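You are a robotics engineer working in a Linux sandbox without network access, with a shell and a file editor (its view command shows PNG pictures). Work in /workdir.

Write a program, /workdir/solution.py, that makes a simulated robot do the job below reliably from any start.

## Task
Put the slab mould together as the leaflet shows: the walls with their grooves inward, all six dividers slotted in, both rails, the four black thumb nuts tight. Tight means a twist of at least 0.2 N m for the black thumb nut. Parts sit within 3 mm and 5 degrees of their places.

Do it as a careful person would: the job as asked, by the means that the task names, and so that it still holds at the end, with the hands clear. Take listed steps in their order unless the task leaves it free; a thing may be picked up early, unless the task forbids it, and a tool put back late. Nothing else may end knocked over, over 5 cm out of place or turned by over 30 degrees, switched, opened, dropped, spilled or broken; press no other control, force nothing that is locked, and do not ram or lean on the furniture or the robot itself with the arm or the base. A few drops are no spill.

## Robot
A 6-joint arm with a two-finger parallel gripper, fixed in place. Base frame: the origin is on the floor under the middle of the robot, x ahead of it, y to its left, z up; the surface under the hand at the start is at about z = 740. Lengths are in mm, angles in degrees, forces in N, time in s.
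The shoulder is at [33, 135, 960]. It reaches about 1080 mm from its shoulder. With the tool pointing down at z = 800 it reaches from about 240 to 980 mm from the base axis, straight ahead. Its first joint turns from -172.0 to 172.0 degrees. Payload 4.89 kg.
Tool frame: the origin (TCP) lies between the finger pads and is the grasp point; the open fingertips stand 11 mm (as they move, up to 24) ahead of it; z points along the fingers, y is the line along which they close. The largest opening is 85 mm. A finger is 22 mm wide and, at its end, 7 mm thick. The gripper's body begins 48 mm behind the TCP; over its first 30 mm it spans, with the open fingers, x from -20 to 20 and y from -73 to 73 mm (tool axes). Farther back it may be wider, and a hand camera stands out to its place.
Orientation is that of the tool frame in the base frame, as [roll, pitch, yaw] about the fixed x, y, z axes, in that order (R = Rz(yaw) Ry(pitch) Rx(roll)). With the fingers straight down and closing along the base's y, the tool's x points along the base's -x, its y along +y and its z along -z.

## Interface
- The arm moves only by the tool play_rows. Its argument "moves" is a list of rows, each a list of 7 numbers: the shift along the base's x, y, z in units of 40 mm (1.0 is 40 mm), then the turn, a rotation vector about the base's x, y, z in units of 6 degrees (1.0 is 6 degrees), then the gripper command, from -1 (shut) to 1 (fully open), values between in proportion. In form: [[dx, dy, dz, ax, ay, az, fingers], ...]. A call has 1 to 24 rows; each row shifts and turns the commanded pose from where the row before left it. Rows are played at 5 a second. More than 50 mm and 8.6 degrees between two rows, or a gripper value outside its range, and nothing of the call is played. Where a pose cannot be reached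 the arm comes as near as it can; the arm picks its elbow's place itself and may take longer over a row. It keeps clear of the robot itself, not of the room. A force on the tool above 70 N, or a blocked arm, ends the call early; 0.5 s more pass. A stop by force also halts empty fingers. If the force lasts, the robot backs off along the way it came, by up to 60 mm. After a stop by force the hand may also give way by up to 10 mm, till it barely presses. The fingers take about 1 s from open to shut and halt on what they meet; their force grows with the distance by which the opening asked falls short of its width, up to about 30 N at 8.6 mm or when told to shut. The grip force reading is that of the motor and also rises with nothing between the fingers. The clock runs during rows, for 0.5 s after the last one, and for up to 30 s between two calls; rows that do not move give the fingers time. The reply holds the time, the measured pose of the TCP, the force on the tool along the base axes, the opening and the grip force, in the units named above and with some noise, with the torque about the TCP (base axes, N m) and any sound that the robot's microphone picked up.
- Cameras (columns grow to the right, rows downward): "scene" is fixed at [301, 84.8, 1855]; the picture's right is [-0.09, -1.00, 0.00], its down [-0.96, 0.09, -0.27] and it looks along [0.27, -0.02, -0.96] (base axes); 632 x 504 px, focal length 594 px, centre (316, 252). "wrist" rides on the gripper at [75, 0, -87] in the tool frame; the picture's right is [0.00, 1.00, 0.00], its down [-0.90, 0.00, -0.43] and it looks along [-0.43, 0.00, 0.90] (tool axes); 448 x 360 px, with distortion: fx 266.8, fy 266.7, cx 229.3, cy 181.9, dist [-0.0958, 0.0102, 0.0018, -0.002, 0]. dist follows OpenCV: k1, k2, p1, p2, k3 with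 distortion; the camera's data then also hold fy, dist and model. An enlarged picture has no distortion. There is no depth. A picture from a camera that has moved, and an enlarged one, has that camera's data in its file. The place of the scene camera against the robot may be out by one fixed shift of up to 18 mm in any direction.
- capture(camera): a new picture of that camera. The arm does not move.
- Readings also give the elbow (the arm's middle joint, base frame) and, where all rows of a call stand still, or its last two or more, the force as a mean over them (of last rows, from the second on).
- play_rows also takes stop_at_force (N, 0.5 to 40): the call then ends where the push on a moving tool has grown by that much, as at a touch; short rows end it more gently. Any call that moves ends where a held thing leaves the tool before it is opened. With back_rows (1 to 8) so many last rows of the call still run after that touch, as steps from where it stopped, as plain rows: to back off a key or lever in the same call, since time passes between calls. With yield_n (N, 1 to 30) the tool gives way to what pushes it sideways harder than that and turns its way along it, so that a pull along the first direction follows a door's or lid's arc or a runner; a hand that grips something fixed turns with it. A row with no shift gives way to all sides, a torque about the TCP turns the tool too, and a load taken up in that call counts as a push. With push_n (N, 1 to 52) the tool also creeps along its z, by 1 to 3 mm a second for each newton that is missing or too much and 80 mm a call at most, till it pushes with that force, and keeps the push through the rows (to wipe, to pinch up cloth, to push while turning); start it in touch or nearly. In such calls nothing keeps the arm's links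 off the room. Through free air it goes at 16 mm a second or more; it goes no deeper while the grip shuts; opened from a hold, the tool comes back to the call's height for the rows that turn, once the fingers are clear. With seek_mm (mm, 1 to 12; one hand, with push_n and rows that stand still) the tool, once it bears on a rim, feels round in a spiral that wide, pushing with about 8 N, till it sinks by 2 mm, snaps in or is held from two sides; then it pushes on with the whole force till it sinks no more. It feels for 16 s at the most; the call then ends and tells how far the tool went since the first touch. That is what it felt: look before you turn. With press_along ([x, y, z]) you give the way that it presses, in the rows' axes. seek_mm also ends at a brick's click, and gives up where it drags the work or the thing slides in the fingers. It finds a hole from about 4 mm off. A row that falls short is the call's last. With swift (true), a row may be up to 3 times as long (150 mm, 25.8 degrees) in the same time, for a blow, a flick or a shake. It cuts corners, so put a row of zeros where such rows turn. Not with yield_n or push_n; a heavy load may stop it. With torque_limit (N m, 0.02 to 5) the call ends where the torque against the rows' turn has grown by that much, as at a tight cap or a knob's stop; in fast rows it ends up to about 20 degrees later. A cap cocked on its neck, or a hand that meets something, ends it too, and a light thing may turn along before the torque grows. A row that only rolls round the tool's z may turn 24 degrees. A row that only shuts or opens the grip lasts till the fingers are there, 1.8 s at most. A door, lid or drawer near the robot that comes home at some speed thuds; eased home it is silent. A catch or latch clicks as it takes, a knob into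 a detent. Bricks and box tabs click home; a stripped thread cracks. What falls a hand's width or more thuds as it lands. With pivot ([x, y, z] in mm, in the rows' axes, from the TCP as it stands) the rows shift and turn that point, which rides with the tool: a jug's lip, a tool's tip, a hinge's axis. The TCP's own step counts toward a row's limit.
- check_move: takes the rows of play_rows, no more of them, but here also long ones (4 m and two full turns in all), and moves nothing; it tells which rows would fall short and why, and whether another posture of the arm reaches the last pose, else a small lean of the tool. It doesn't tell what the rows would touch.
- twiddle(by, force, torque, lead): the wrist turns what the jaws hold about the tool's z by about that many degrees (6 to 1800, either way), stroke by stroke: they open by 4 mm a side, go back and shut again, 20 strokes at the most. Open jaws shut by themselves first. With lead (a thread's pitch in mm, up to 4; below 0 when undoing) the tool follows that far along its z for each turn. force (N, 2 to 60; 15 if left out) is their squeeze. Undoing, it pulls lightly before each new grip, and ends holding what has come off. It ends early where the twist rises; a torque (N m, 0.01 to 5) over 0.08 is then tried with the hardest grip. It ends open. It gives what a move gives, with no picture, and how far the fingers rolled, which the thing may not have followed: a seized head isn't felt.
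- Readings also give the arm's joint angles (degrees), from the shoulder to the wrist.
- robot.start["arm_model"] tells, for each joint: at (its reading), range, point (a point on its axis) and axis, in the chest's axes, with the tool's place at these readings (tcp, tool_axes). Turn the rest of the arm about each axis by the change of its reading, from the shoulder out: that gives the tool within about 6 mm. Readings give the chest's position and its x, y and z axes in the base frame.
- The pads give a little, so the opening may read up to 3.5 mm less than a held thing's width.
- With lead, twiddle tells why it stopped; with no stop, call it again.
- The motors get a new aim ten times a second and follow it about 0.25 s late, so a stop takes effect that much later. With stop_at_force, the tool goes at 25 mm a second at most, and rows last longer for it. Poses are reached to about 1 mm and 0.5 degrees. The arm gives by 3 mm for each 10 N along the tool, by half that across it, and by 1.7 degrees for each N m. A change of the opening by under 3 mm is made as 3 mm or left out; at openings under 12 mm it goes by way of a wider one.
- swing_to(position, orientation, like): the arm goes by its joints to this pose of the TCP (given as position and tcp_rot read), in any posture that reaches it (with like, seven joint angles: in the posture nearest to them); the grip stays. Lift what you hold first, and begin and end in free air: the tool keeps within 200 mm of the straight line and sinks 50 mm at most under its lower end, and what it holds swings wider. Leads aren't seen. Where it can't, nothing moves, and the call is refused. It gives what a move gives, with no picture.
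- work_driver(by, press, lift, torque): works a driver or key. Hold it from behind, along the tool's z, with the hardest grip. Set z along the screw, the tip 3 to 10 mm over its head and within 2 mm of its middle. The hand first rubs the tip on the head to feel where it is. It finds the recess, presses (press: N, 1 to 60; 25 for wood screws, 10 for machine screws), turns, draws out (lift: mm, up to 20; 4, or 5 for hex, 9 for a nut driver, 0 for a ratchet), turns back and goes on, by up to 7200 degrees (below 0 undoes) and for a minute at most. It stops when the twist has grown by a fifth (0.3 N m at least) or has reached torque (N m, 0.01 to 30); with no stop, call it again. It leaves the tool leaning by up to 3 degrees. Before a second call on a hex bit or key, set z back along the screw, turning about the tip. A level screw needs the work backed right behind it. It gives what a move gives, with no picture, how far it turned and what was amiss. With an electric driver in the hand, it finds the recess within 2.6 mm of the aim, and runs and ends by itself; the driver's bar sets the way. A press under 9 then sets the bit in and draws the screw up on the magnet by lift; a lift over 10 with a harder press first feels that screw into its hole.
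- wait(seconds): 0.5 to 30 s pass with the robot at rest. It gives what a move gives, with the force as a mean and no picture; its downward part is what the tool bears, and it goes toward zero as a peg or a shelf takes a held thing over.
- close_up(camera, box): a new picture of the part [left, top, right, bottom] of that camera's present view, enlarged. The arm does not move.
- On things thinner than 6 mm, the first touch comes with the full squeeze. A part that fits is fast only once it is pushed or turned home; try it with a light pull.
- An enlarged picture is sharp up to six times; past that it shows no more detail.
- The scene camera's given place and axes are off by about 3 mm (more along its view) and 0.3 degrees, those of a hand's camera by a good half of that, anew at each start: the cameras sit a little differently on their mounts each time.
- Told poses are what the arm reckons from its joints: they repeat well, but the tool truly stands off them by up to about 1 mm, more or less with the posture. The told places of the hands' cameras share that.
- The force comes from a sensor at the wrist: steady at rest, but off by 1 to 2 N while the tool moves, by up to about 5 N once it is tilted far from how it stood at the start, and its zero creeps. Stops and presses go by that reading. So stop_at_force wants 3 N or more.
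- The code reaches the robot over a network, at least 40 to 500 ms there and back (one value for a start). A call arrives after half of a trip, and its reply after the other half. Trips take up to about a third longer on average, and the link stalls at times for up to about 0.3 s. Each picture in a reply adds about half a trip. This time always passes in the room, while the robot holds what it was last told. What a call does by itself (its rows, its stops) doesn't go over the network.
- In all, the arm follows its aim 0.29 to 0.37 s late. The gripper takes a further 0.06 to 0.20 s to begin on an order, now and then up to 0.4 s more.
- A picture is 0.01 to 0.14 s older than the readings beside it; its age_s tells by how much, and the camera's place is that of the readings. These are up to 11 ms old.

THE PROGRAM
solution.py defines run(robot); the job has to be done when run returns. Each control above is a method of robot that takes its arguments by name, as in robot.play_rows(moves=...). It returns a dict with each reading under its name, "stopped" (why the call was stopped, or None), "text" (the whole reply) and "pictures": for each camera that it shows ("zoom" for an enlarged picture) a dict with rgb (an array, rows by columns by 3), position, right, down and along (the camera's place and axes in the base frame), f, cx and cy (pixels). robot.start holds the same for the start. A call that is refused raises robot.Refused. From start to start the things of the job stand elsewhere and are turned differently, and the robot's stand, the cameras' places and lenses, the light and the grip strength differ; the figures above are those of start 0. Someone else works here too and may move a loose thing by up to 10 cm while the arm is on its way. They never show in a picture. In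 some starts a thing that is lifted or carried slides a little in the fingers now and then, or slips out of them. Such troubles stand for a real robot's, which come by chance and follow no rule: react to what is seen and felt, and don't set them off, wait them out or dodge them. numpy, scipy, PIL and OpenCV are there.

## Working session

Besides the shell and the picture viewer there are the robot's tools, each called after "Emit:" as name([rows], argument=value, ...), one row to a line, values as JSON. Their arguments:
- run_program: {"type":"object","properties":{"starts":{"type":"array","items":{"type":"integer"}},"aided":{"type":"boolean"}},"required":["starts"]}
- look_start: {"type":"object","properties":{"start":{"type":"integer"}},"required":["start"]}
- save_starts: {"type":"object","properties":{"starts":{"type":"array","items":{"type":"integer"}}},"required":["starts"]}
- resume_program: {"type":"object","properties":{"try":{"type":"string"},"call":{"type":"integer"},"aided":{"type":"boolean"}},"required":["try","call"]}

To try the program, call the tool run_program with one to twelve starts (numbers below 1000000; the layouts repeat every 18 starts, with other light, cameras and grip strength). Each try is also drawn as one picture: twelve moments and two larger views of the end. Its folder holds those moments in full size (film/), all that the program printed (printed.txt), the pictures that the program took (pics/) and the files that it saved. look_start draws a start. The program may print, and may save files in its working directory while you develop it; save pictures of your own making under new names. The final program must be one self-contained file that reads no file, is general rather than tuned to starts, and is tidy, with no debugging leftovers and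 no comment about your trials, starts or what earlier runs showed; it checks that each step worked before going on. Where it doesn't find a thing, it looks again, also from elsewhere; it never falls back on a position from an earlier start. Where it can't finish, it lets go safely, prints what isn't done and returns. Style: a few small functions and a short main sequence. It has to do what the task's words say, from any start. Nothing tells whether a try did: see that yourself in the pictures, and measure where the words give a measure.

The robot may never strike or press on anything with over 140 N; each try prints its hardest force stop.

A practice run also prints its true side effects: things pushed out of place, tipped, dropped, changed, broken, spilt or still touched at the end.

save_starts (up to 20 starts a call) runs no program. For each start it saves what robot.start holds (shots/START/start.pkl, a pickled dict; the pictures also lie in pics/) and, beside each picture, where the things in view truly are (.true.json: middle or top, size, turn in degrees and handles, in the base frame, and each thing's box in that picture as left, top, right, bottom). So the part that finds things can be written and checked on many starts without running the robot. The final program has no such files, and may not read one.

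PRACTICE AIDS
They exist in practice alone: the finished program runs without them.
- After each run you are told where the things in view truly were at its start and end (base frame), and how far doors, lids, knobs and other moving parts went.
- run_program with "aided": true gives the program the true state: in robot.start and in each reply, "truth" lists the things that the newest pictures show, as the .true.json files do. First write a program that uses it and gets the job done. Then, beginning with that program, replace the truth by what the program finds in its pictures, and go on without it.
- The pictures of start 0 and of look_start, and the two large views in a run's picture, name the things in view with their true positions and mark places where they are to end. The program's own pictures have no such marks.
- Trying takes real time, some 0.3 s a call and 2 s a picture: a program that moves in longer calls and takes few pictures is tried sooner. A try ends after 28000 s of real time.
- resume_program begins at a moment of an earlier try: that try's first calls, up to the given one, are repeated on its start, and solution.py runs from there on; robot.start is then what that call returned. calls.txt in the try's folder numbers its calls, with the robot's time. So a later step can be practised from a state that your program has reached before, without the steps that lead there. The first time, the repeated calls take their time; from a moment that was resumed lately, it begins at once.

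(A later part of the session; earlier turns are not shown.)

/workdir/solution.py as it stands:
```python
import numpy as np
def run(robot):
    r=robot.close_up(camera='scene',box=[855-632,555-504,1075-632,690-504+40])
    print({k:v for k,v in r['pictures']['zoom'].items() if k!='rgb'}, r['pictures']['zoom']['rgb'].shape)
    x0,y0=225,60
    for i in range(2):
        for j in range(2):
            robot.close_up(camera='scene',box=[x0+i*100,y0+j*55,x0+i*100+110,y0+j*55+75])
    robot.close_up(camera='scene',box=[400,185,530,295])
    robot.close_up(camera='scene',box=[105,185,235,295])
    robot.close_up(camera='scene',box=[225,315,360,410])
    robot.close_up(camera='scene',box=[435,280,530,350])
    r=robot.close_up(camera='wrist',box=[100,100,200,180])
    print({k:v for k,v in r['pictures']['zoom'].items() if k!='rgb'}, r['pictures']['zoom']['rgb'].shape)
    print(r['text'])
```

View /workdir/tmp/a.png

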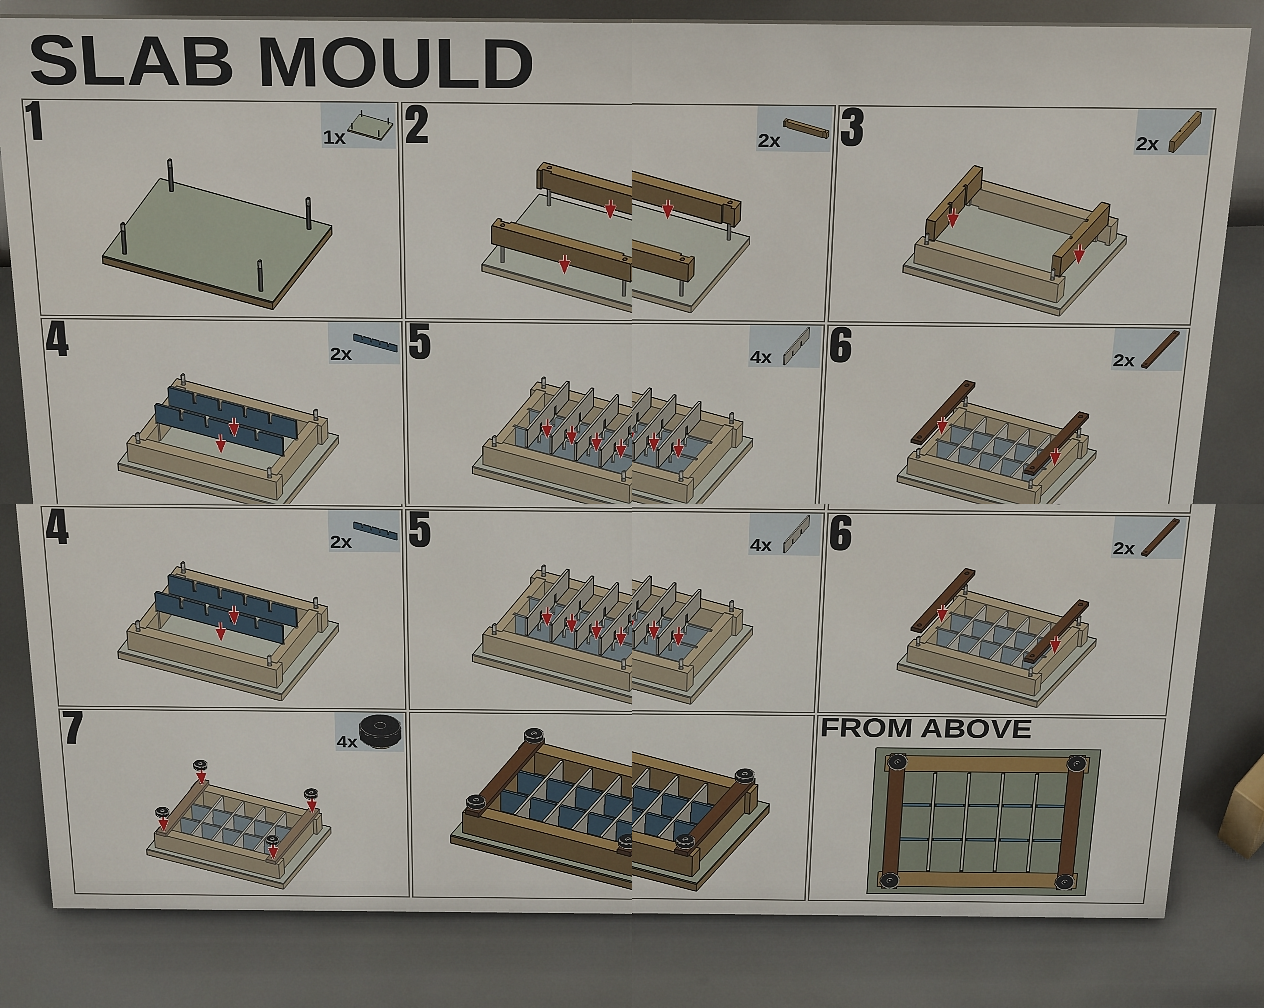

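View /workdir/tmp/b.png

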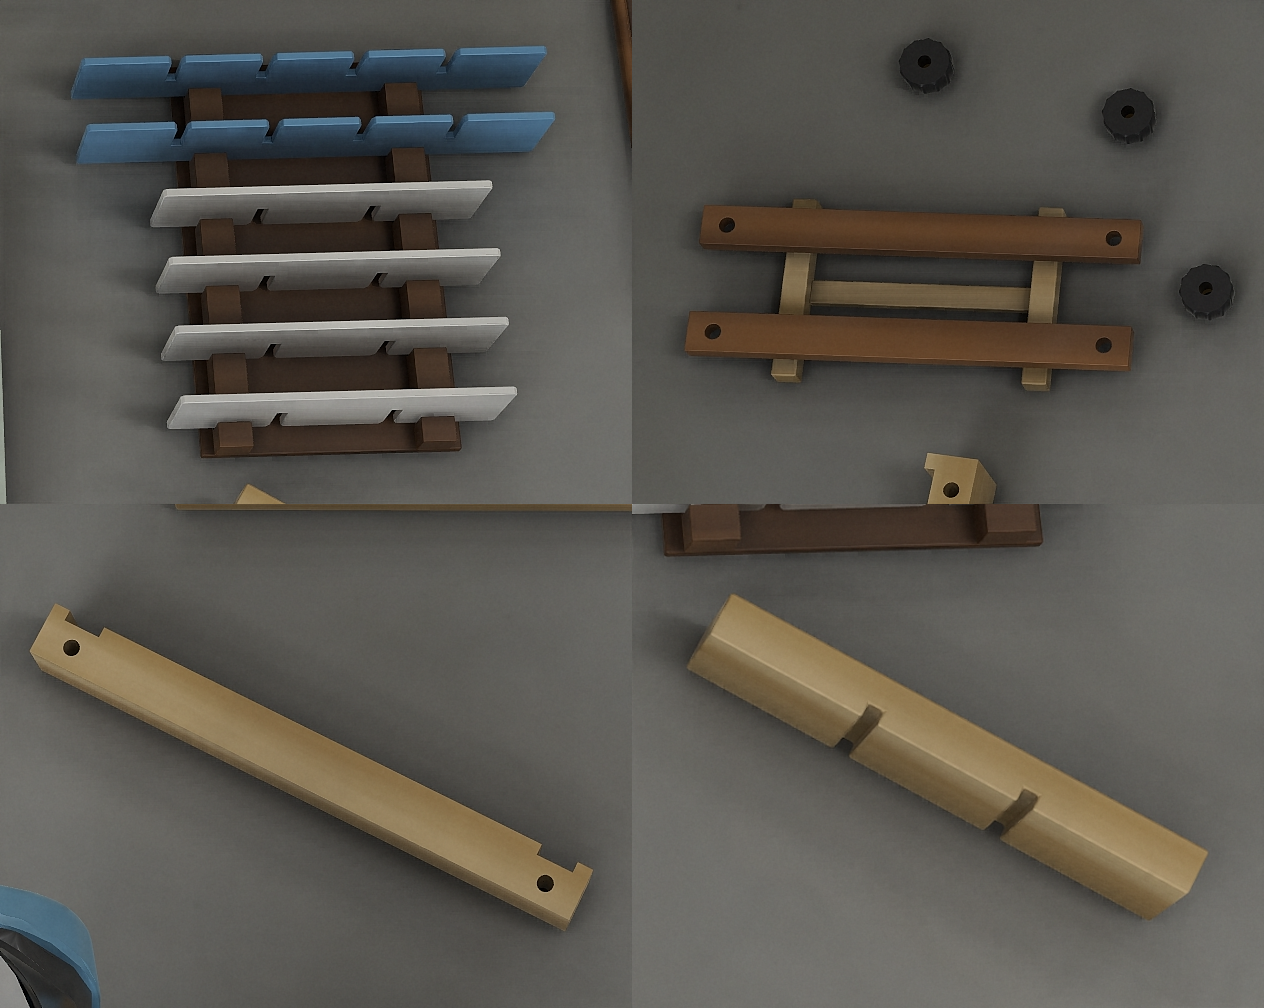

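View /workdir/runs/003_start4/film.png

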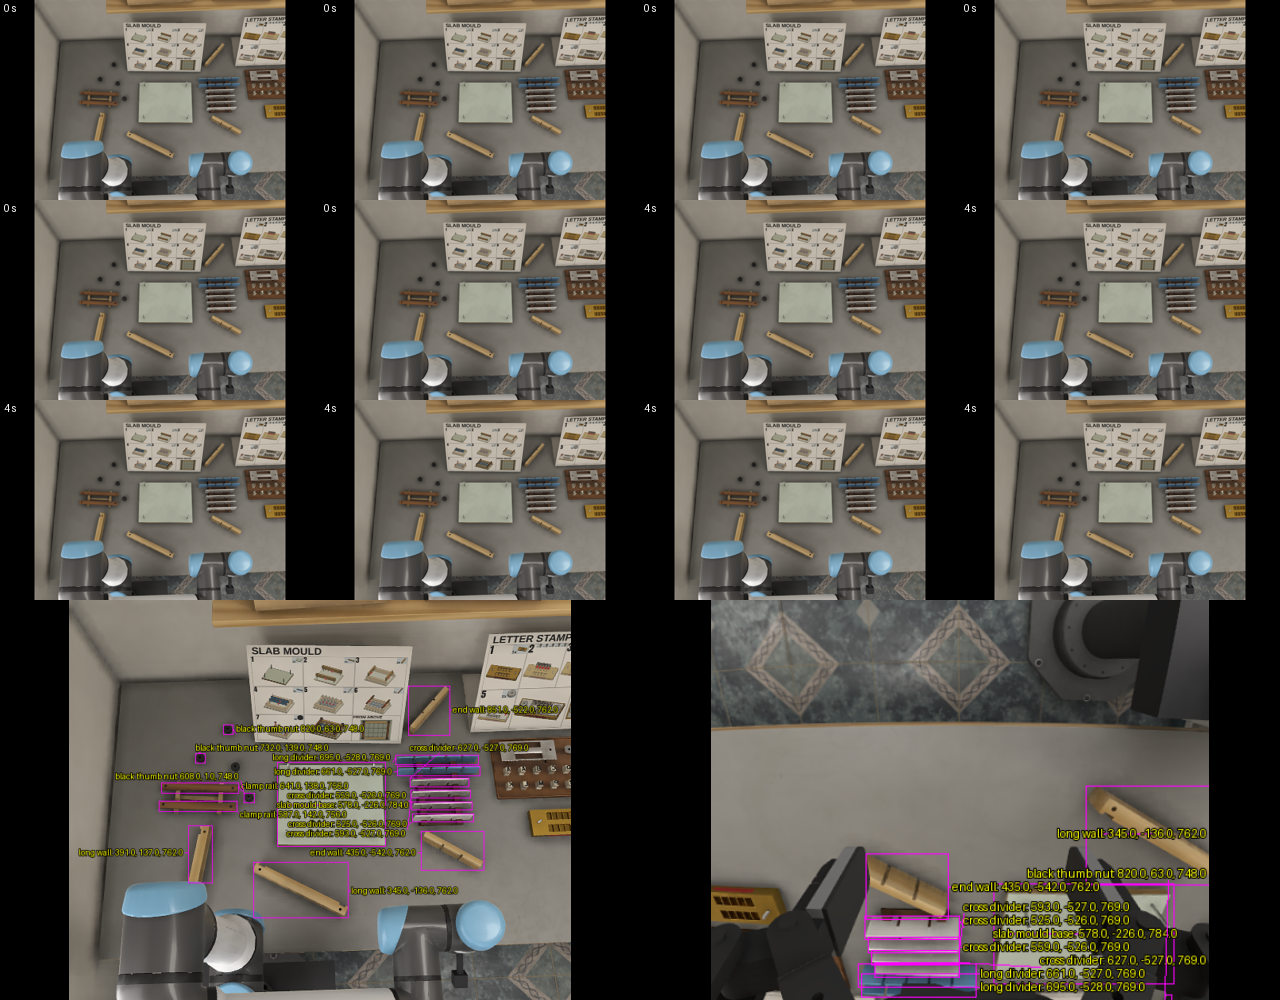

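```bash
cd /workdir && cat > tmp/ex_lib.py <<'E'
import numpy as np, cv2, pickle, time, os
from scipy.spatial.transform import Rotation as Rot
def down(yaw):
    """yaw: direction of tool x in the base frame"""
    return Rot.from_euler('xyz',[180,0,yaw],degrees=True).as_matrix()
class Arm:
    def __init__(s,robot):
        s.r=robot; s.last=robot.start; s.grip=1.0; s.log=[]
        s.sync()
    def sync(s):
        s.p=np.array(s.last['position'],float); s.R=Rot.from_euler('xyz',s.last['tcp_rot'],degrees=True).as_matrix()
    def rows(s,p,R,step=45,turn=8):
        d=np.array(p)-s.p; rv=Rot.from_matrix(R@s.R.T).as_rotvec(degrees=True)
        n=int(max(1,np.ceil(np.linalg.norm(d)/step),np.ceil(np.linalg.norm(rv)/turn)))
        return [list(map(float,[*(d/n/40),*(rv/n/6),s.grip]))]*n
    def go(s,p,R=None,step=45,turn=8,**k):
        R=s.R if R is None else R
        rows=s.rows(p,R,step,turn)
        for i in range(0,len(rows),24):
            s.last=s.r.play_rows(moves=rows[i:i+24],**k)
            if s.last['stopped']: break
        s.p=np.array(p,float); s.R=R
        if s.last['stopped']: print('STOP',s.last['stopped']); s.sync()
        return s.last
    def zoom(s,box,cam='wrist'):
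        r=s.r.close_up(camera=cam,box=box); s.log.append(dict(r,at=s.last['position'],rot=s.last['tcp_rot'])); return r
    def cap(s,cam='wrist'):
        r=s.r.capture(camera=cam); s.log.append(dict(r,at=s.last['position'],rot=s.last['tcp_rot'])); return r
    def save(s):
        pickle.dump(s.log,open('log.pkl','wb'))
E
cat tmp/ex_lib.py > solution.py; cat >> solution.py <<'E'
def run(robot):
    a=Arm(robot)
    print(os.getcwd(), os.listdir('.'))
    t=time.time()
    r=a.go([400,-300,1040],down(180)); print(r['text'], r.keys(), r['pictures'].keys(), time.time()-t)
    print(r.get('truth'))
    def over(x,y,z,yaw):
        R=down(yaw); return np.array([x,y,z])-R[:,0]*60,R
    for (x,y,z,yaw) in [(578,-226,1000,180),(578,-226,1000,90),(578,-226,1000,270)]:
        t=time.time()
        r=a.go([x,y,z],down(yaw)); print(r['position'],r['tcp_rot'],r['joint angles'],time.time()-t)
        t=time.time()
        r=a.cap(); print(r['text'],r.keys(),time.time()-t)
        t=time.time()
        r=a.zoom([0,0,448,360]); print(r['text'],r.keys(),time.time()-t)
    # long wall ends
    d=np.array([np.cos(np.radians(62)),np.sin(np.radians(62))])
    c=np.array([345,-136])
    for s in (1,-1):
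        q=c+s*118*d
        a.go(*over(q[0],q[1],860,152)); a.cap(); a.zoom([229-50,0,229+50,100]);
        print(a.last['position'],a.last['tcp_rot'])
    a.go(*over(435,-542,860,148)); a.cap(); a.zoom([229-75,0,229+75,120])
    a.go(*over(678,-527,860,180)); a.cap(); a.zoom([229-100,0,229+100,160])
    a.go(*over(560,-527,860,180)); a.cap(); a.zoom([229-100,0,229+100,160])
    a.go(*over(578-93,-226-119,880,180)); a.cap(); a.zoom([229-50,0,229+50,100])
    a.go([578-93+80,-226-119,880],down(180)); a.cap(); a.zoom([229-50,0,229+50,100])
    a.go([578-93-30,-226-119,880],down(180)); a.cap(); a.zoom([229-50,150,229+50,250])
    a.go(*over(608,1,880,180)); a.go(*over(608,1,830,180)); a.cap(); a.zoom([229-50,0,229+50,100])
    a.go(*over(587,142+96,830,180)); a.cap(); a.zoom([229-50,0,229+50,100])
    a.go(*over(587,142-96,830,180)); a.cap(); a.zoom([229-50,0,229+50,100])
    a.save()
E
```

```text
(no output)
```

Emit:
run_program(starts=[4], aided=true)

```text
start 4: the program ran to its end; ended at 50 s after 44 calls; force stops 0; side effects: none; picture: runs/004_start4/film.png
truly, at the start (base frame, mm): slab mould base middle [578.0, -226.0, 784.0], turned -92.0 degrees; long wall middle [345.0, -136.0, 762.0], turned 62.0 degrees; end wall middle [435.0, -542.0, 762.0], turned -122.0 degrees; long divider middle [661.0, -527.0, 769.0], turned -91.0 degrees; clamp rail middle [587.0, 142.0, 756.0], turned -94.0 degrees; long wall middle [391.0, 137.0, 762.0], turned 170.0 degrees; end wall middle [851.0, -522.0, 762.0], turned 138.0 degrees; long divider middle [695.0, -528.0, 769.0], turned -91.0 degrees; clamp rail middle [641.0, 138.0, 756.0], turned -94.0 degrees; cross divider middle [525.0, -526.0, 769.0], turned -91.0 degrees; cross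 divider middle [559.0, -526.0, 769.0], turned -91.0 degrees; cross divider middle [593.0, -527.0, 769.0], turned -91.0 degrees; cross divider middle [627.0, -527.0, 769.0], turned -91.0 degrees; black thumb nut middle [732.0, 139.0, 748.0], turned -111.0 degrees; black thumb nut middle [820.0, 63.0, 748.0], turned -93.0 degrees; black thumb nut middle [608.0, 1.0, 748.0], turned -11.0 degrees
truly, at the end (base frame, mm): slab mould base middle [578.0, -226.0, 784.0], turned -92.0 degrees; long wall middle [345.0, -136.0, 762.0], turned 62.0 degrees; end wall middle [435.0, -542.0, 762.0], turned -122.0 degrees; long divider middle [661.0, -527.0, 769.0], turned -91.0 degrees; clamp rail middle [587.0, 142.0, 756.0], turned -94.0 degrees; long wall middle [391.0, 137.0, 762.0], turned 170.0 degrees; end wall middle [851.0, -522.0, 762.0], turned 138.0 degrees; long divider middle [695.0, -528.0, 769.0], turned -91.0 degrees; clamp rail middle [641.0, 138.0, 756.0], turned -94.0 degrees; cross divider middle [525.0, -526.0, 769.0], turned -91.0 degrees; cross divider middle [559.0, -526.0, 769.0], turned -91.0 degrees; cross divider middle [593.0, -527.0, 769.0], turned -91.0 degrees; cross divider middle [627.0, -527.0, 769.0], turned -91.0 degrees; black thumb nut middle [820.0, 63.0, 748.0], turned -93.0 degrees; black thumb nut middle [608.0, 1.0, 748.0], turned -11.0 degrees; black thumb nut middle [701.0, 39.0, 748.0], turned -20.0 degrees
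t': 0, 'foot_top_z': [740.0, 785.0]}, {'name': 'long divider', 'centre': [695.0, -528.0, 769.0], 'size': [224.0, 4.0, 44.0], 'yaw': -91.0, 'tilt': 0, 'foot_top_z': [747.0, 791.0]}, {'name': 'clamp rail', 'centre': [641.0, 138.0, 756.0], 'size': [212.0, 20.0, 9.0], 'yaw': -94.0, 'tilt': 0, 'foot_top_z': [752.0, 761.0]}, {'name': 'cross divider', 'centre': [525.0, -526.0, 769.0], 'size': [156.0, 4.0, 44.0], 'yaw': -91.0, 'tilt': 0, 'foot_top_z': [747.0, 791.0]}, {'name': 'cross divider', 'centre': [559.0, -526.0, 769.0], 'size': [156.0, 4.0, 44.0], 'yaw': -91.0, 'tilt': 0, 'foot_top_z': [747.0, 791.0]}, {'name': 'cross divider', 'centre': [593.0, -527.0, 769.0], 'size': [156.0, 4.0, 44.0], 'yaw': -91.0, 'tilt': 0, 'foot_top_z': [747.0, 791.0]}, {'name': 'cross divider', 'centre': [627.0, -527.0, 769.0], 'size': [156.0, 4.0, 44.0], 'yaw': -91.0, 'tilt': 0, 'foot_top_z': [747.0, 791.0]}, {'name': 'black thumb nut', 'centre': [732.0, 139.0, 748.0], 'size': [26.0, 26.0, 16.0], 'yaw': -111.0, 'tilt': 0, 'foot_top_z': [740.0, 756.0]}, {'name': 'black thumb nut', 'centre': [820.0, 63.0, 748.0], 'size': [26.0, 26.0, 16.0], 'yaw': -93.0, 'tilt': 0, 'foot_top_z': [740.0, 756.0]}, {'name': 'black thumb nut', 'centre': [608.0, 1.0, 748.0], 'size': [26.0, 26.0, 16.0], 'yaw': -11.0, 'tilt': 0, 'foot_top_z': [740.0, 756.0]}]
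[578.8, -225.2, 999.4] [-180.0, -0.2, -180.0] [-37.1, 11.1, 0.0, 99.1, 110.1, 90.2, -37.1] 0.38626933097839355
taken dict_keys(['stopped', 'text', 'taken', 'truth', 'pictures']) 0.36696600914001465
0.87 times; it has an f, cx and cy of its own dict_keys(['stopped', 'text', '0.87 times; it has an f, cx and cy of its own', 'truth', 'pictures']) 0.30432558059692383
[578.3, -225.6, 999.7] [-179.9, 0.0, 89.8] [-37.2, 11.0, 0.0, 99.1, 110.1, 90.1, 53.0] 0.6840076446533203
taken dict_keys(['stopped', 'text', 'taken', 'truth', 'pictures']) 0.43323755264282227
0.87 times; it has an f, cx and cy of its own dict_keys(['stopped', 'text', '0.87 times; it has an f, cx and cy of its own', 'truth', 'pictures']) 0.301727294921875
[578.3, -226.2, 999.9] [179.9, 0.2, -89.8] [-37.3, 11.1, 0.0, 99.0, 109.9, 89.9, -127.5] 1.0900497436523438
taken dict_keys(['stopped', 'text', 'taken', 'truth', 'pictures']) 0.45946717262268066
0.87 times; it has an f, cx and cy of its own dict_keys(['stopped', 'text', '0.87 times; it has an f, cx and cy of its own', 'truth', 'pictures']) 0.2668137550354004
[453.3, -58.8, 860.2] [-180.0, 0.2, 151.7]
[342.3, -267.3, 860.5] [179.7, 0.2, 151.9]
```

Emit:
save_starts(starts=[18,19,20,21,35,53,100,1001])

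```text
shots/18: start.pkl, pics/000_scene.true.json, pics/000_wrist.true.json
shots/19: start.pkl, pics/000_scene.true.json, pics/000_wrist.true.json
shots/20: start.pkl, pics/000_scene.true.json, pics/000_wrist.true.json
shots/21: start.pkl, pics/000_scene.true.json, pics/000_wrist.true.json
shots/35: start.pkl, pics/000_scene.true.json, pics/000_wrist.true.json
shots/53: start.pkl, pics/000_scene.true.json, pics/000_wrist.true.json
shots/100: start.pkl, pics/000_scene.true.json, pics/000_wrist.true.json
shots/1001: start.pkl, pics/000_scene.true.json, pics/000_wrist.true.json
```

```bash
cd /workdir && ls runs/004_start4 runs/004_start4/pics | tr '\n' ' '; cut -c1-900 runs/004_start4/printed.txt | head -24; cat runs/004_start4/calls.txt | tr '\n' ';'; python3 - <<'E'
import json,pickle
for s in (0,18,1,19,2,20,3,21,17,35,53,10,100,11,1001):
    d=pickle.load(open(f'shots/{s}/start.pkl','rb'))
    T=json.load(open(f'shots/{s}/pics/000_scene.true.json'))['things']
    w=d['pictures']['wrist']
    print(s,d['position'],d['pictures']['scene']['position'],d['pictures']['scene']['f'],w['f'],w['cx'],w['cy'],w['dist'],[(t['centre'][:2],t['yaw']) for t in T if t['name'] in('long wall','slab mould base')])
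E
```

```text
runs/004_start4: calls.txt film film.png log.pkl pics printed.txt solution.py  runs/004_start4/pics: 000_scene.json 000_scene.png 000_wrist.json 000_wrist.png 003_wrist.json 003_wrist.png 004_zoom.json 004_zoom.png 007_wrist.json 007_wrist.png 008_zoom.json 008_zoom.png 011_wrist.json 011_wrist.png 012_zoom.json 012_zoom.png 014_wrist.json 014_wrist.png 015_zoom.json 015_zoom.png 018_wrist.json 018_wrist.png 019_zoom.json 019_zoom.png 022_wrist.json 022_wrist.png 023_zoom.json 023_zoom.png 025_wrist.json 025_wrist.png 026_zoom.json 026_zoom.png 028_wrist.json 028_wrist.png 030_zoom.json 030_zoom.png 032_wrist.json 032_wrist.png 033_zoom.json 033_zoom.png 036_wrist.json 036_wrist.png 037_zoom.json 037_zoom.png 039_wrist.json 039_wrist.png 040_zoom.json 040_zoom.png 044_wrist.json 044_wrist.png 045_zoom.json 045_zoom.png 047_wrist.json 047_wrist.png 048_zoom.json 048_zoom.png 051_wrist.json 051_wrist.png 052_zoom.json 052_zoom.png /workdir/runs/004_start4 ['.link', 'solution.py', 'printed.txt', 'pics']
clock: 2.0
position: [400.2, -299.4, 1039.5]
tcp_rot: [-179.9, -0.2, -180.0]
force: [0.0, 0.1, 0.0]
torque: [-0.01, -0.02, 0.0]
grip_width: 85.2
grasp_force: 0.1
joint angles: [-58.4, -6.1, 0.0, 111.1, 104.9, 90.2, -58.4]
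elbow: [42.0, 41.9, 1383.0]
joints allow a turn about the tool's z of: [230.0, -110.0]
chest position: [0.0, 0.3, 960.0]
chest axes: [[1.0, 0.0001, 0.0], [-0.0001, 1.0, 0.0], [0.0, 0.0, 1.0]] dict_keys(['stopped', 'text', 'clock', 'position', 'tcp_rot', 'force', 'torque', 'grip_width', 'grasp_force', 'joint angles', 'elbow', "joints allow a turn about the tool's z of", 'chest position', 'chest axes', 'truth', 'pictures']) dict_keys([]) 0.436629056930542
[{'name': 'slab mould base', 'centre': [578.0, -226.0, 784.0], 'size': [290.0, 230.0, 88.0], 'yaw': -92.0, 'tilt': 0, 'foot_top_z': [740.0, 828.0]}, {'name': 'long wall', 'centre': [345.0, -136.0, 762.0], 'size': [264.0, 24.0, 45.0], 'yaw': 62.0, 'tilt': 0, 'foot_top_z': [740.0, 785.0]}, {'name': 'end wall', 'centre': [435.0, -542.0, 762.0], 'size': [166.0, 16.0, 45.0], 'yaw': -122.0, 'tilt': 0, 'foot_top_z': [740.0, 785.0]}, {'name': 'long divider', 'centre': [661.0, -527.0, 769.0], 'size': [224.0, 4.0, 44.0], 'yaw': -91.0, 'tilt': 0, 'foot_top_z': [747.0, 791.0]}, {'name': 'clamp rail', 'centre': [587.0, 142.0, 756.0], 'size': [212.0, 20.0, 9.0], 'yaw': -94.0, 'tilt': 0, 'foot_top_z': [752.0, 761.0]}, {'name': 'long wall', 'centre': [391.0, 137.0, 762.0], 'size': [264.0, 24.0, 45.0], 'yaw': 170.0, 'tilt': 0, 'foot_top_z': [740.0, 785.0]}, {'name': 'end wall', 'centre': [851.0, -522.0, 
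[578.8, -225.2, 999.4] [-180.0, -0.2, -180.0] [-37.1, 11.1, 0.0, 99.1, 110.1, 90.2, -37.1] 0.38626933097839355
taken dict_keys(['stopped', 'text', 'taken', 'truth', 'pictures']) 0.36696600914001465
0.87 times; it has an f, cx and cy of its own dict_keys(['stopped', 'text', '0.87 times; it has an f, cx and cy of its own', 'truth', 'pictures']) 0.30432558059692383
[578.3, -225.6, 999.7] [-179.9, 0.0, 89.8] [-37.2, 11.0, 0.0, 99.1, 110.1, 90.1, 53.0] 0.6840076446533203
taken dict_keys(['stopped', 'text', 'taken', 'truth', 'pictures']) 0.43323755264282227
0.87 times; it has an f, cx and cy of its own dict_keys(['stopped', 'text', '0.87 times; it has an f, cx and cy of its own', 'truth', 'pictures']) 0.301727294921875
[578.3, -226.2, 999.9] [179.9, 0.2, -89.8] [-37.3, 11.1, 0.0, 99.0, 109.9, 89.9, -127.5] 1.0900497436523438
taken dict_keys(['stopped', 'text', 'taken', 'truth', 'pictures']) 0.45946717262268066
0.87 times; it has an f, cx and cy of its own dict_keys(['stopped', 'text', '0.87 times; it has an f, cx and cy of its own', 'truth', 'pictures']) 0.2668137550354004
[453.3, -58.8, 860.2] [-180.0, 0.2, 151.7]
1 2.0 s play_rows;2 3.8 s play_rows;3 4.0 s capture;4 4.4 s close_up;5 7.8 s play_rows;6 8.1 s capture;7 8.4 s close_up;8 14.0 s play_rows;9 14.2 s capture;10 14.6 s close_up;11 18.6 s play_rows;12 18.8 s capture;13 19.2 s close_up;14 21.3 s play_rows;15 21.6 s capture;16 21.9 s close_up;17 24.5 s play_rows;18 24.7 s capture;19 25.1 s close_up;20 27.2 s play_rows;21 27.5 s capture;22 27.8 s close_up;23 29.4 s play_rows;24 29.7 s capture;25 30.0 s close_up;26 32.9 s play_rows;27 33.1 s capture;28 33.5 s close_up;29 35.5 s play_rows;30 35.7 s capture;31 36.1 s close_up;32 37.7 s play_rows;33 37.9 s capture;34 38.3 s close_up;35 41.3 s play_rows;36 42.5 s play_rows;37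 42.8 s capture;38 43.2 s close_up;39 45.5 s play_rows;40 45.7 s capture;41 46.0 s close_up;42 48.9 s play_rows;43 49.1 s capture;44 49.5 s close_up;0 [441.0, 211.5, 1079.4] [ 301.    84.8 1855. ] 594.3 266.8 229.3 181.9 [-0.0958  0.0102  0.0018 -0.002   0.    ] [([625.0, 45.0], 91.0), ([472.0, 322.0], -90.0), ([587.0, 364.0], 83.0)]
18 [430.1, -109.9, 1049.7] [ 129.7  -72.4 2157.7] 692.4 266.8 229.3 181.9 [-0.0958  0.0102  0.0018 -0.002   0.    ] [([625.0, 46.0], 91.0), ([472.0, 322.0], -90.0), ([586.0, 364.0], 83.0)]
1 [643.1, 17.5, 1045.9] [ 175.4   60.2 2217.5] 692.4 266.8 229.3 181.9 [-0.0958  0.0102  0.0018 -0.002   0.    ] [([602.0, -30.0], -87.0), ([411.0, 308.0], 62.0), ([569.0, 300.0], 91.0)]
19 [370.3, -401.3, 1023.0] [ 319.2  -50.1 1891.4] 590.3 266.8 229.3 181.9 [-0.0958  0.0102  0.0018 -0.002   0.    ] [([602.0, -30.0], -87.0), ([411.0, 308.0], 62.0), ([569.0, 300.0], 91.0)]
2 [185.8, -456.3, 1022.5] [ 317.5 -239.6 1863.7] 562.8 266.8 229.3 181.9 [-0.0958  0.0102  0.0018 -0.002   0.    ] [([439.0, -231.0], -98.0), ([537.0, 133.0], 85.0), ([601.0, 96.0], 89.0)]
20 [560.6, -23.2, 1072.5] [  21.2 -828.  1450.3] 539.0 266.8 229.3 181.9 [-0.0958  0.0102  0.0018 -0.002   0.    ] [([439.0, -231.0], -98.0), ([537.0, 133.0], 85.0), ([601.0, 96.0], 89.0)]
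3 [468.1, -75.7, 1054.4] [ 390.8    7.4 2239.5] 692.4 266.8 229.3 181.9 [-0.0958  0.0102  0.0018 -0.002   0.    ] [([480.0, -217.0], 144.0), ([702.0, -23.0], -170.0), ([882.0, -40.0], 44.0)]
21 [556.8, -62.5, 1060.1] [ 476.2    5.2 1889.4] 557.1 266.8 229.3 181.9 [-0.0958  0.0102  0.0018 -0.002   0.    ] [([480.0, -217.0], 144.0), ([702.0, -23.0], -170.0), ([882.0, -39.0], 44.0)]
17 [233.1, -399.5, 1097.0] [-176.3 -477.6 2034.5] 692.4 266.8 229.3 181.9 [-0.0958  0.0102  0.0018 -0.002   0.    ] [([600.0, -397.0], -147.0), ([519.0, -171.0], 56.0), ([1070.0, -255.0], 128.0)]
35 [-2.5, -469.6, 1078.3] [ 628.8  296.6 1711.5] 480.1 266.8 229.3 181.9 [-0.0958  0.0102  0.0018 -0.002   0.    ] [([600.0, -397.0], -147.0), ([519.0, -171.0], 56.0), ([1070.0, -255.0], 128.0)]
53 [133.5, -451.2, 1091.5] [ 391.  -102.5 1875.4] 543.4 266.8 229.3 181.9 [-0.0958  0.0102  0.0018 -0.002   0.    ] [([600.0, -397.0], -147.0), ([519.0, -171.0], 56.0), ([1070.0, -255.0], 128.0)]
10 [514.3, -108.8, 1050.2] [ 294.7  -94.5 1897.3] 525.4 266.8 229.3 181.9 [-0.0958  0.0102  0.0018 -0.002   0.    ] [([620.0, -68.0], -81.0), ([549.0, 307.0], -95.0), ([379.0, 107.0], 89.0)]
100 [281.5, -474.7, 1008.1] [ 307.1   36.9 1904. ] 527.3 266.8 229.3 181.9 [-0.0958  0.0102  0.0018 -0.002   0.    ] [([620.0, -68.0], -81.0), ([549.0, 307.0], -95.0), ([379.0, 107.0], 89.0)]
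11 [548.8, -135.1, 1034.3] [ 117.5  753.3 1565.3] 504.8 266.8 229.3 181.9 [-0.0958  0.0102  0.0018 -0.002   0.    ] [([619.0, 144.0], -179.0), ([416.0, 471.0], -39.0), ([577.0, 501.0], 90.0)]
1001 [556.9, 62.6, 1032.6] [ 243.2 -550.  1457.6] 552.1 266.8 229.3 181.9 [-0.0958  0.0102  0.0018 -0.002   0.    ] [([619.0, 143.0], -179.0), ([416.0, 471.0], -39.0), ([577.0, 501.0], 90.0)]
```

```bash
cd /workdir && cat > tmp/mm.py <<'E'
import sys,cv2,numpy as np,glob,os
# usage: mm.py out cols scale files...
out,cols,sc=sys.argv[1],int(sys.argv[2]),float(sys.argv[3])
ims=[]
for f in sys.argv[4:]:
    i=cv2.imread(f); i=cv2.resize(i,None,fx=sc,fy=sc,interpolation=cv2.INTER_CUBIC if sc>=1 else cv2.INTER_AREA)
    cv2.putText(i,os.path.basename(f)[:-4],(3,14),0,0.5,(0,255,255),1); ims.append(i)
H=max(i.shape[0] for i in ims);W=max(i.shape[1] for i in ims)
rows=(len(ims)+cols-1)//cols
o=np.zeros((rows*H,cols*W,3),np.uint8)
for k,i in enumerate(ims): o[k//cols*H:k//cols*H+i.shape[0],k%cols*W:k%cols*W+i.shape[1]]=i
cv2.imwrite(out,o)
E
P=runs/004_start4/pics; python3 tmp/mm.py tmp/a.png 4 1 $(ls $P/0[0-2]*.png | grep -v 000_); python3 tmp/mm.py tmp/b.png 4 1 $(ls $P/0[3-5]*.png); cat $P/003_wrist.json $P/004_zoom.json $P/015_zoom.json
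```

```text
{"position": [504.2, -225.0, 1086.9], "right": [0.0012, 1.0, 0.001], "down": [0.902, -0.0015, 0.4318], "along": [0.4318, 0.0003, -0.902], "f": 266.8, "cx": 229.3, "cy": 181.9, "fy": 266.7, "dist": [-0.0958, 0.0102, 0.0018, -0.002, 0], "model": "radial", "age_s": 0.037}{"position": [503.9, -225.2, 1086.9], "right": [0.0012, 1.0, 0.0012], "down": [0.9016, -0.0016, 0.4326], "along": [0.4326, 0.0006, -0.9016], "f": 233.0, "cx": 227.9, "cy": 182.7, "age_s": 0.051}{"position": [387.9, -23.5, 948.1], "right": [0.4722, 0.8815, 0.0024], "down": [0.7938, -0.4263, 0.4338], "along": [0.3834, -0.2029, -0.901], "f": 871.5, "cx": 223.7, "cy": 628.9, "age_s": 0.043}
```

View /workdir/tmp/a.png

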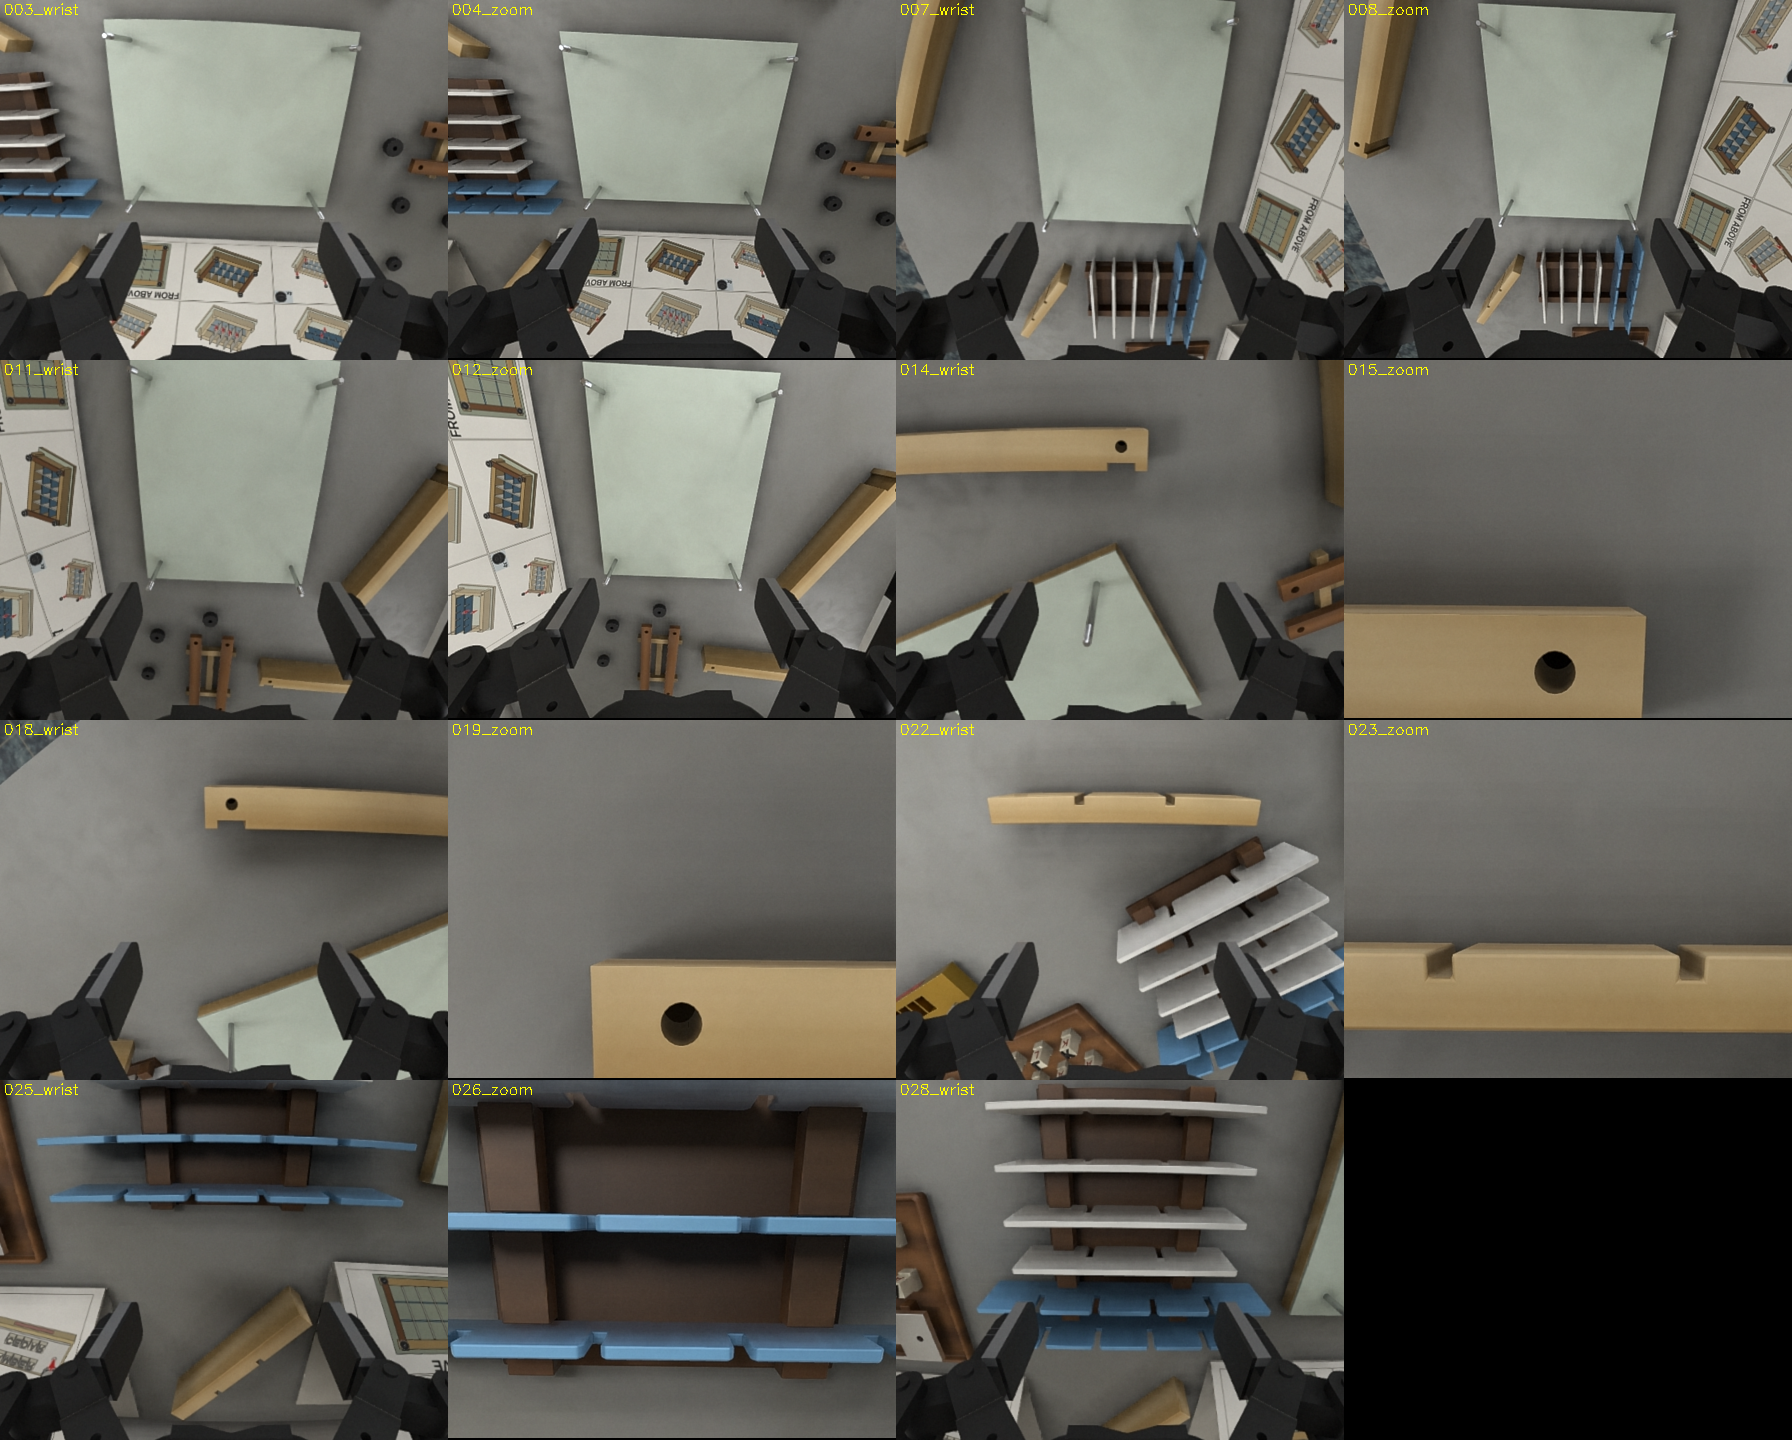

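View /workdir/tmp/b.png

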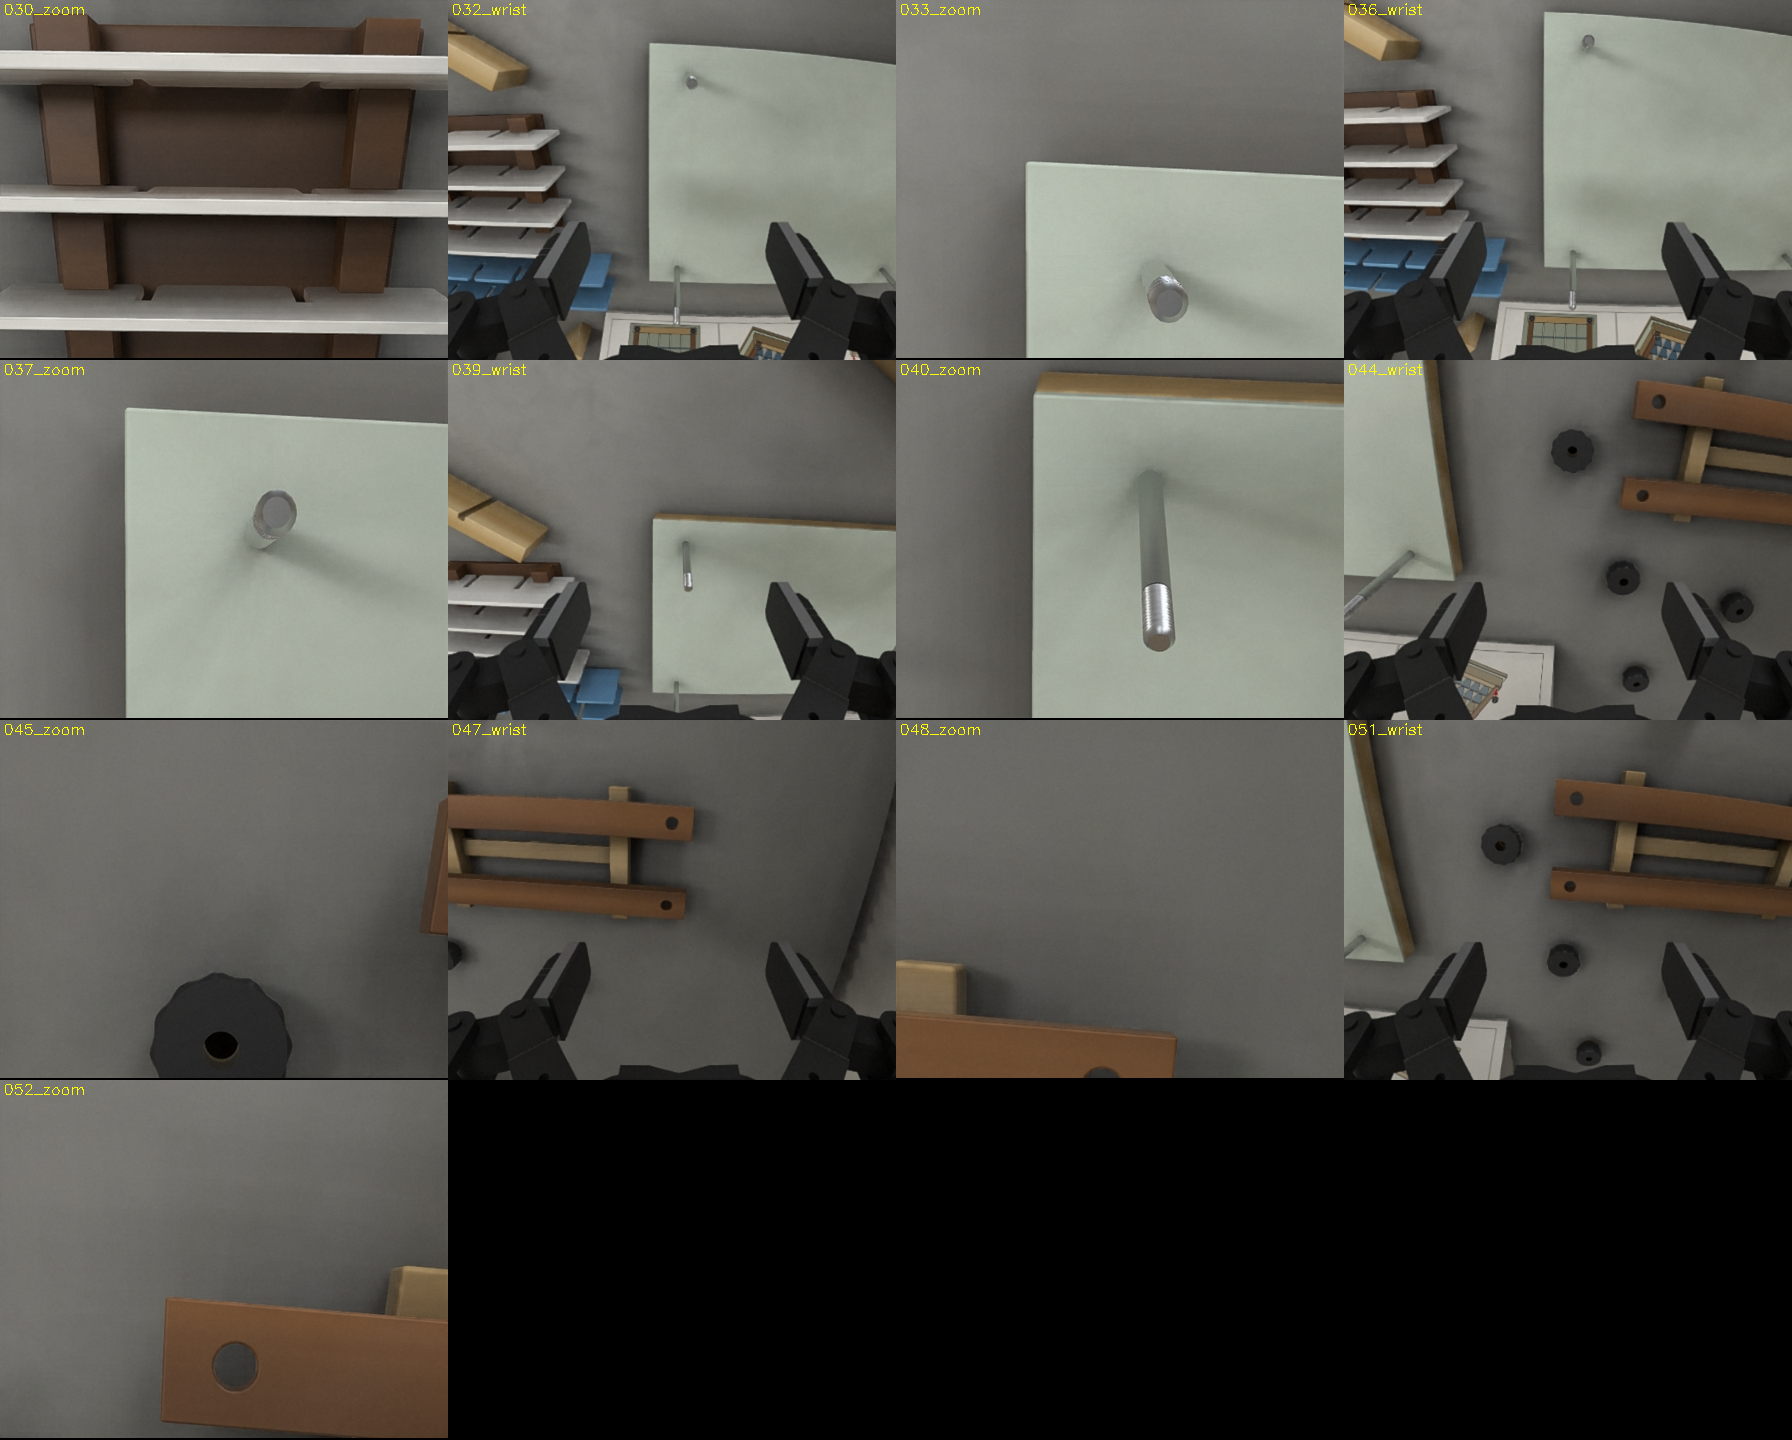

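```bash
cd /workdir && cat > tmp/vis.py <<'E'
import numpy as np, cv2, json, pickle
def load(f):
    p={k:(np.array(v) if isinstance(v,list) else v) for k,v in json.load(open(f[:-4]+'.json')).items()}
    p['rgb']=cv2.imread(f)[...,::-1]; return p
def proj(p,X):
    d=X-p['position']; z=d@p['along']; x=d@p['right']/z; y=d@p['down']/z
    if 'dist' in p:
        k1,k2,p1,p2,k3=p['dist']; r=x*x+y*y; g=1+k1*r+k2*r*r+k3*r**3
        x,y=x*g+2*p1*x*y+p2*(r+2*x*x), y*g+p1*(r+2*y*y)+2*p2*x*y
    return np.stack([x*p['f']+p['cx'],y*p.get('fy',p['f'])+p['cy']],-1)
def ortho(p,c,yaw,z,w,h,s,grid=10):
    u=np.array([np.cos(np.radians(yaw)),np.sin(np.radians(yaw)),0]); v=np.array([-u[1],u[0],0])
    a,b=np.meshgrid((np.arange(int(w*s))-w*s/2)/s,-(np.arange(int(h*s))-h*s/2)/s)
    X=np.array([c[0],c[1],z])+a[...,None]*u+b[...,None]*v
    uv=proj(p,X).astype(np.float32)
    o=cv2.remap(np.ascontiguousarray(p['rgb'][...,::-1]),uv[...,0],uv[...,1],cv2.INTER_CUBIC)
    if grid:
        for g in np.arange(-(w//2//grid)*grid,w/2,grid):
            x=int(round(g*s+w*s/2)); cv2.line(o,(x,0),(x,8),(0,255,255),1); cv2.putText(o,'%g'%g,(x+1,18),0,0.35,(0,255,255),1)
        for g in np.arange(-(h//2//grid)*grid,h/2,grid):
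            y=int(round(-g*s+h*s/2)); cv2.line(o,(0,y),(8,y),(0,255,255),1); cv2.putText(o,'%g'%g,(10,y+3),0,0.35,(0,255,255),1)
    return o
E
cat > tmp/o1.py <<'E'
import sys; sys.path.insert(0,'tmp')
from vis import *
P='runs/004_start4/pics/'
d=np.array([np.cos(np.radians(62)),np.sin(np.radians(62))]); c=np.array([345,-136])
o=[ortho(load(P+'014_wrist.png'),c+118*d,62,785,50,40,10,5),ortho(load(P+'015_zoom.png'),c+118*d,62,785,50,40,10,5),ortho(load(P+'018_wrist.png'),c-118*d,62,785,50,40,10,5)]
r1=np.hstack(o)
r2=ortho(load(P+'023_zoom.png'),(435,-542),-122,785,100,26,15,5)
r3=ortho(load(P+'026_zoom.png'),(661,-527),-91,791,100,16,15,5)
r4=np.hstack([ortho(load(P+'052_zoom.png'),(587-96*np.sin(np.radians(4)),142-96),-94,761,50,40,10,5),ortho(load(P+'045_zoom.png'),(608,1),0,756,50,40,10,5),ortho(load(P+'033_zoom.png'),(578-93-4,-226-119+3),-92,828,25,20,20,2)])
cv2.imwrite('tmp/a.png',np.vstack([r1,r2,r3,r4]))
E
python3 tmp/o1.py
```

```text
(no output)
```

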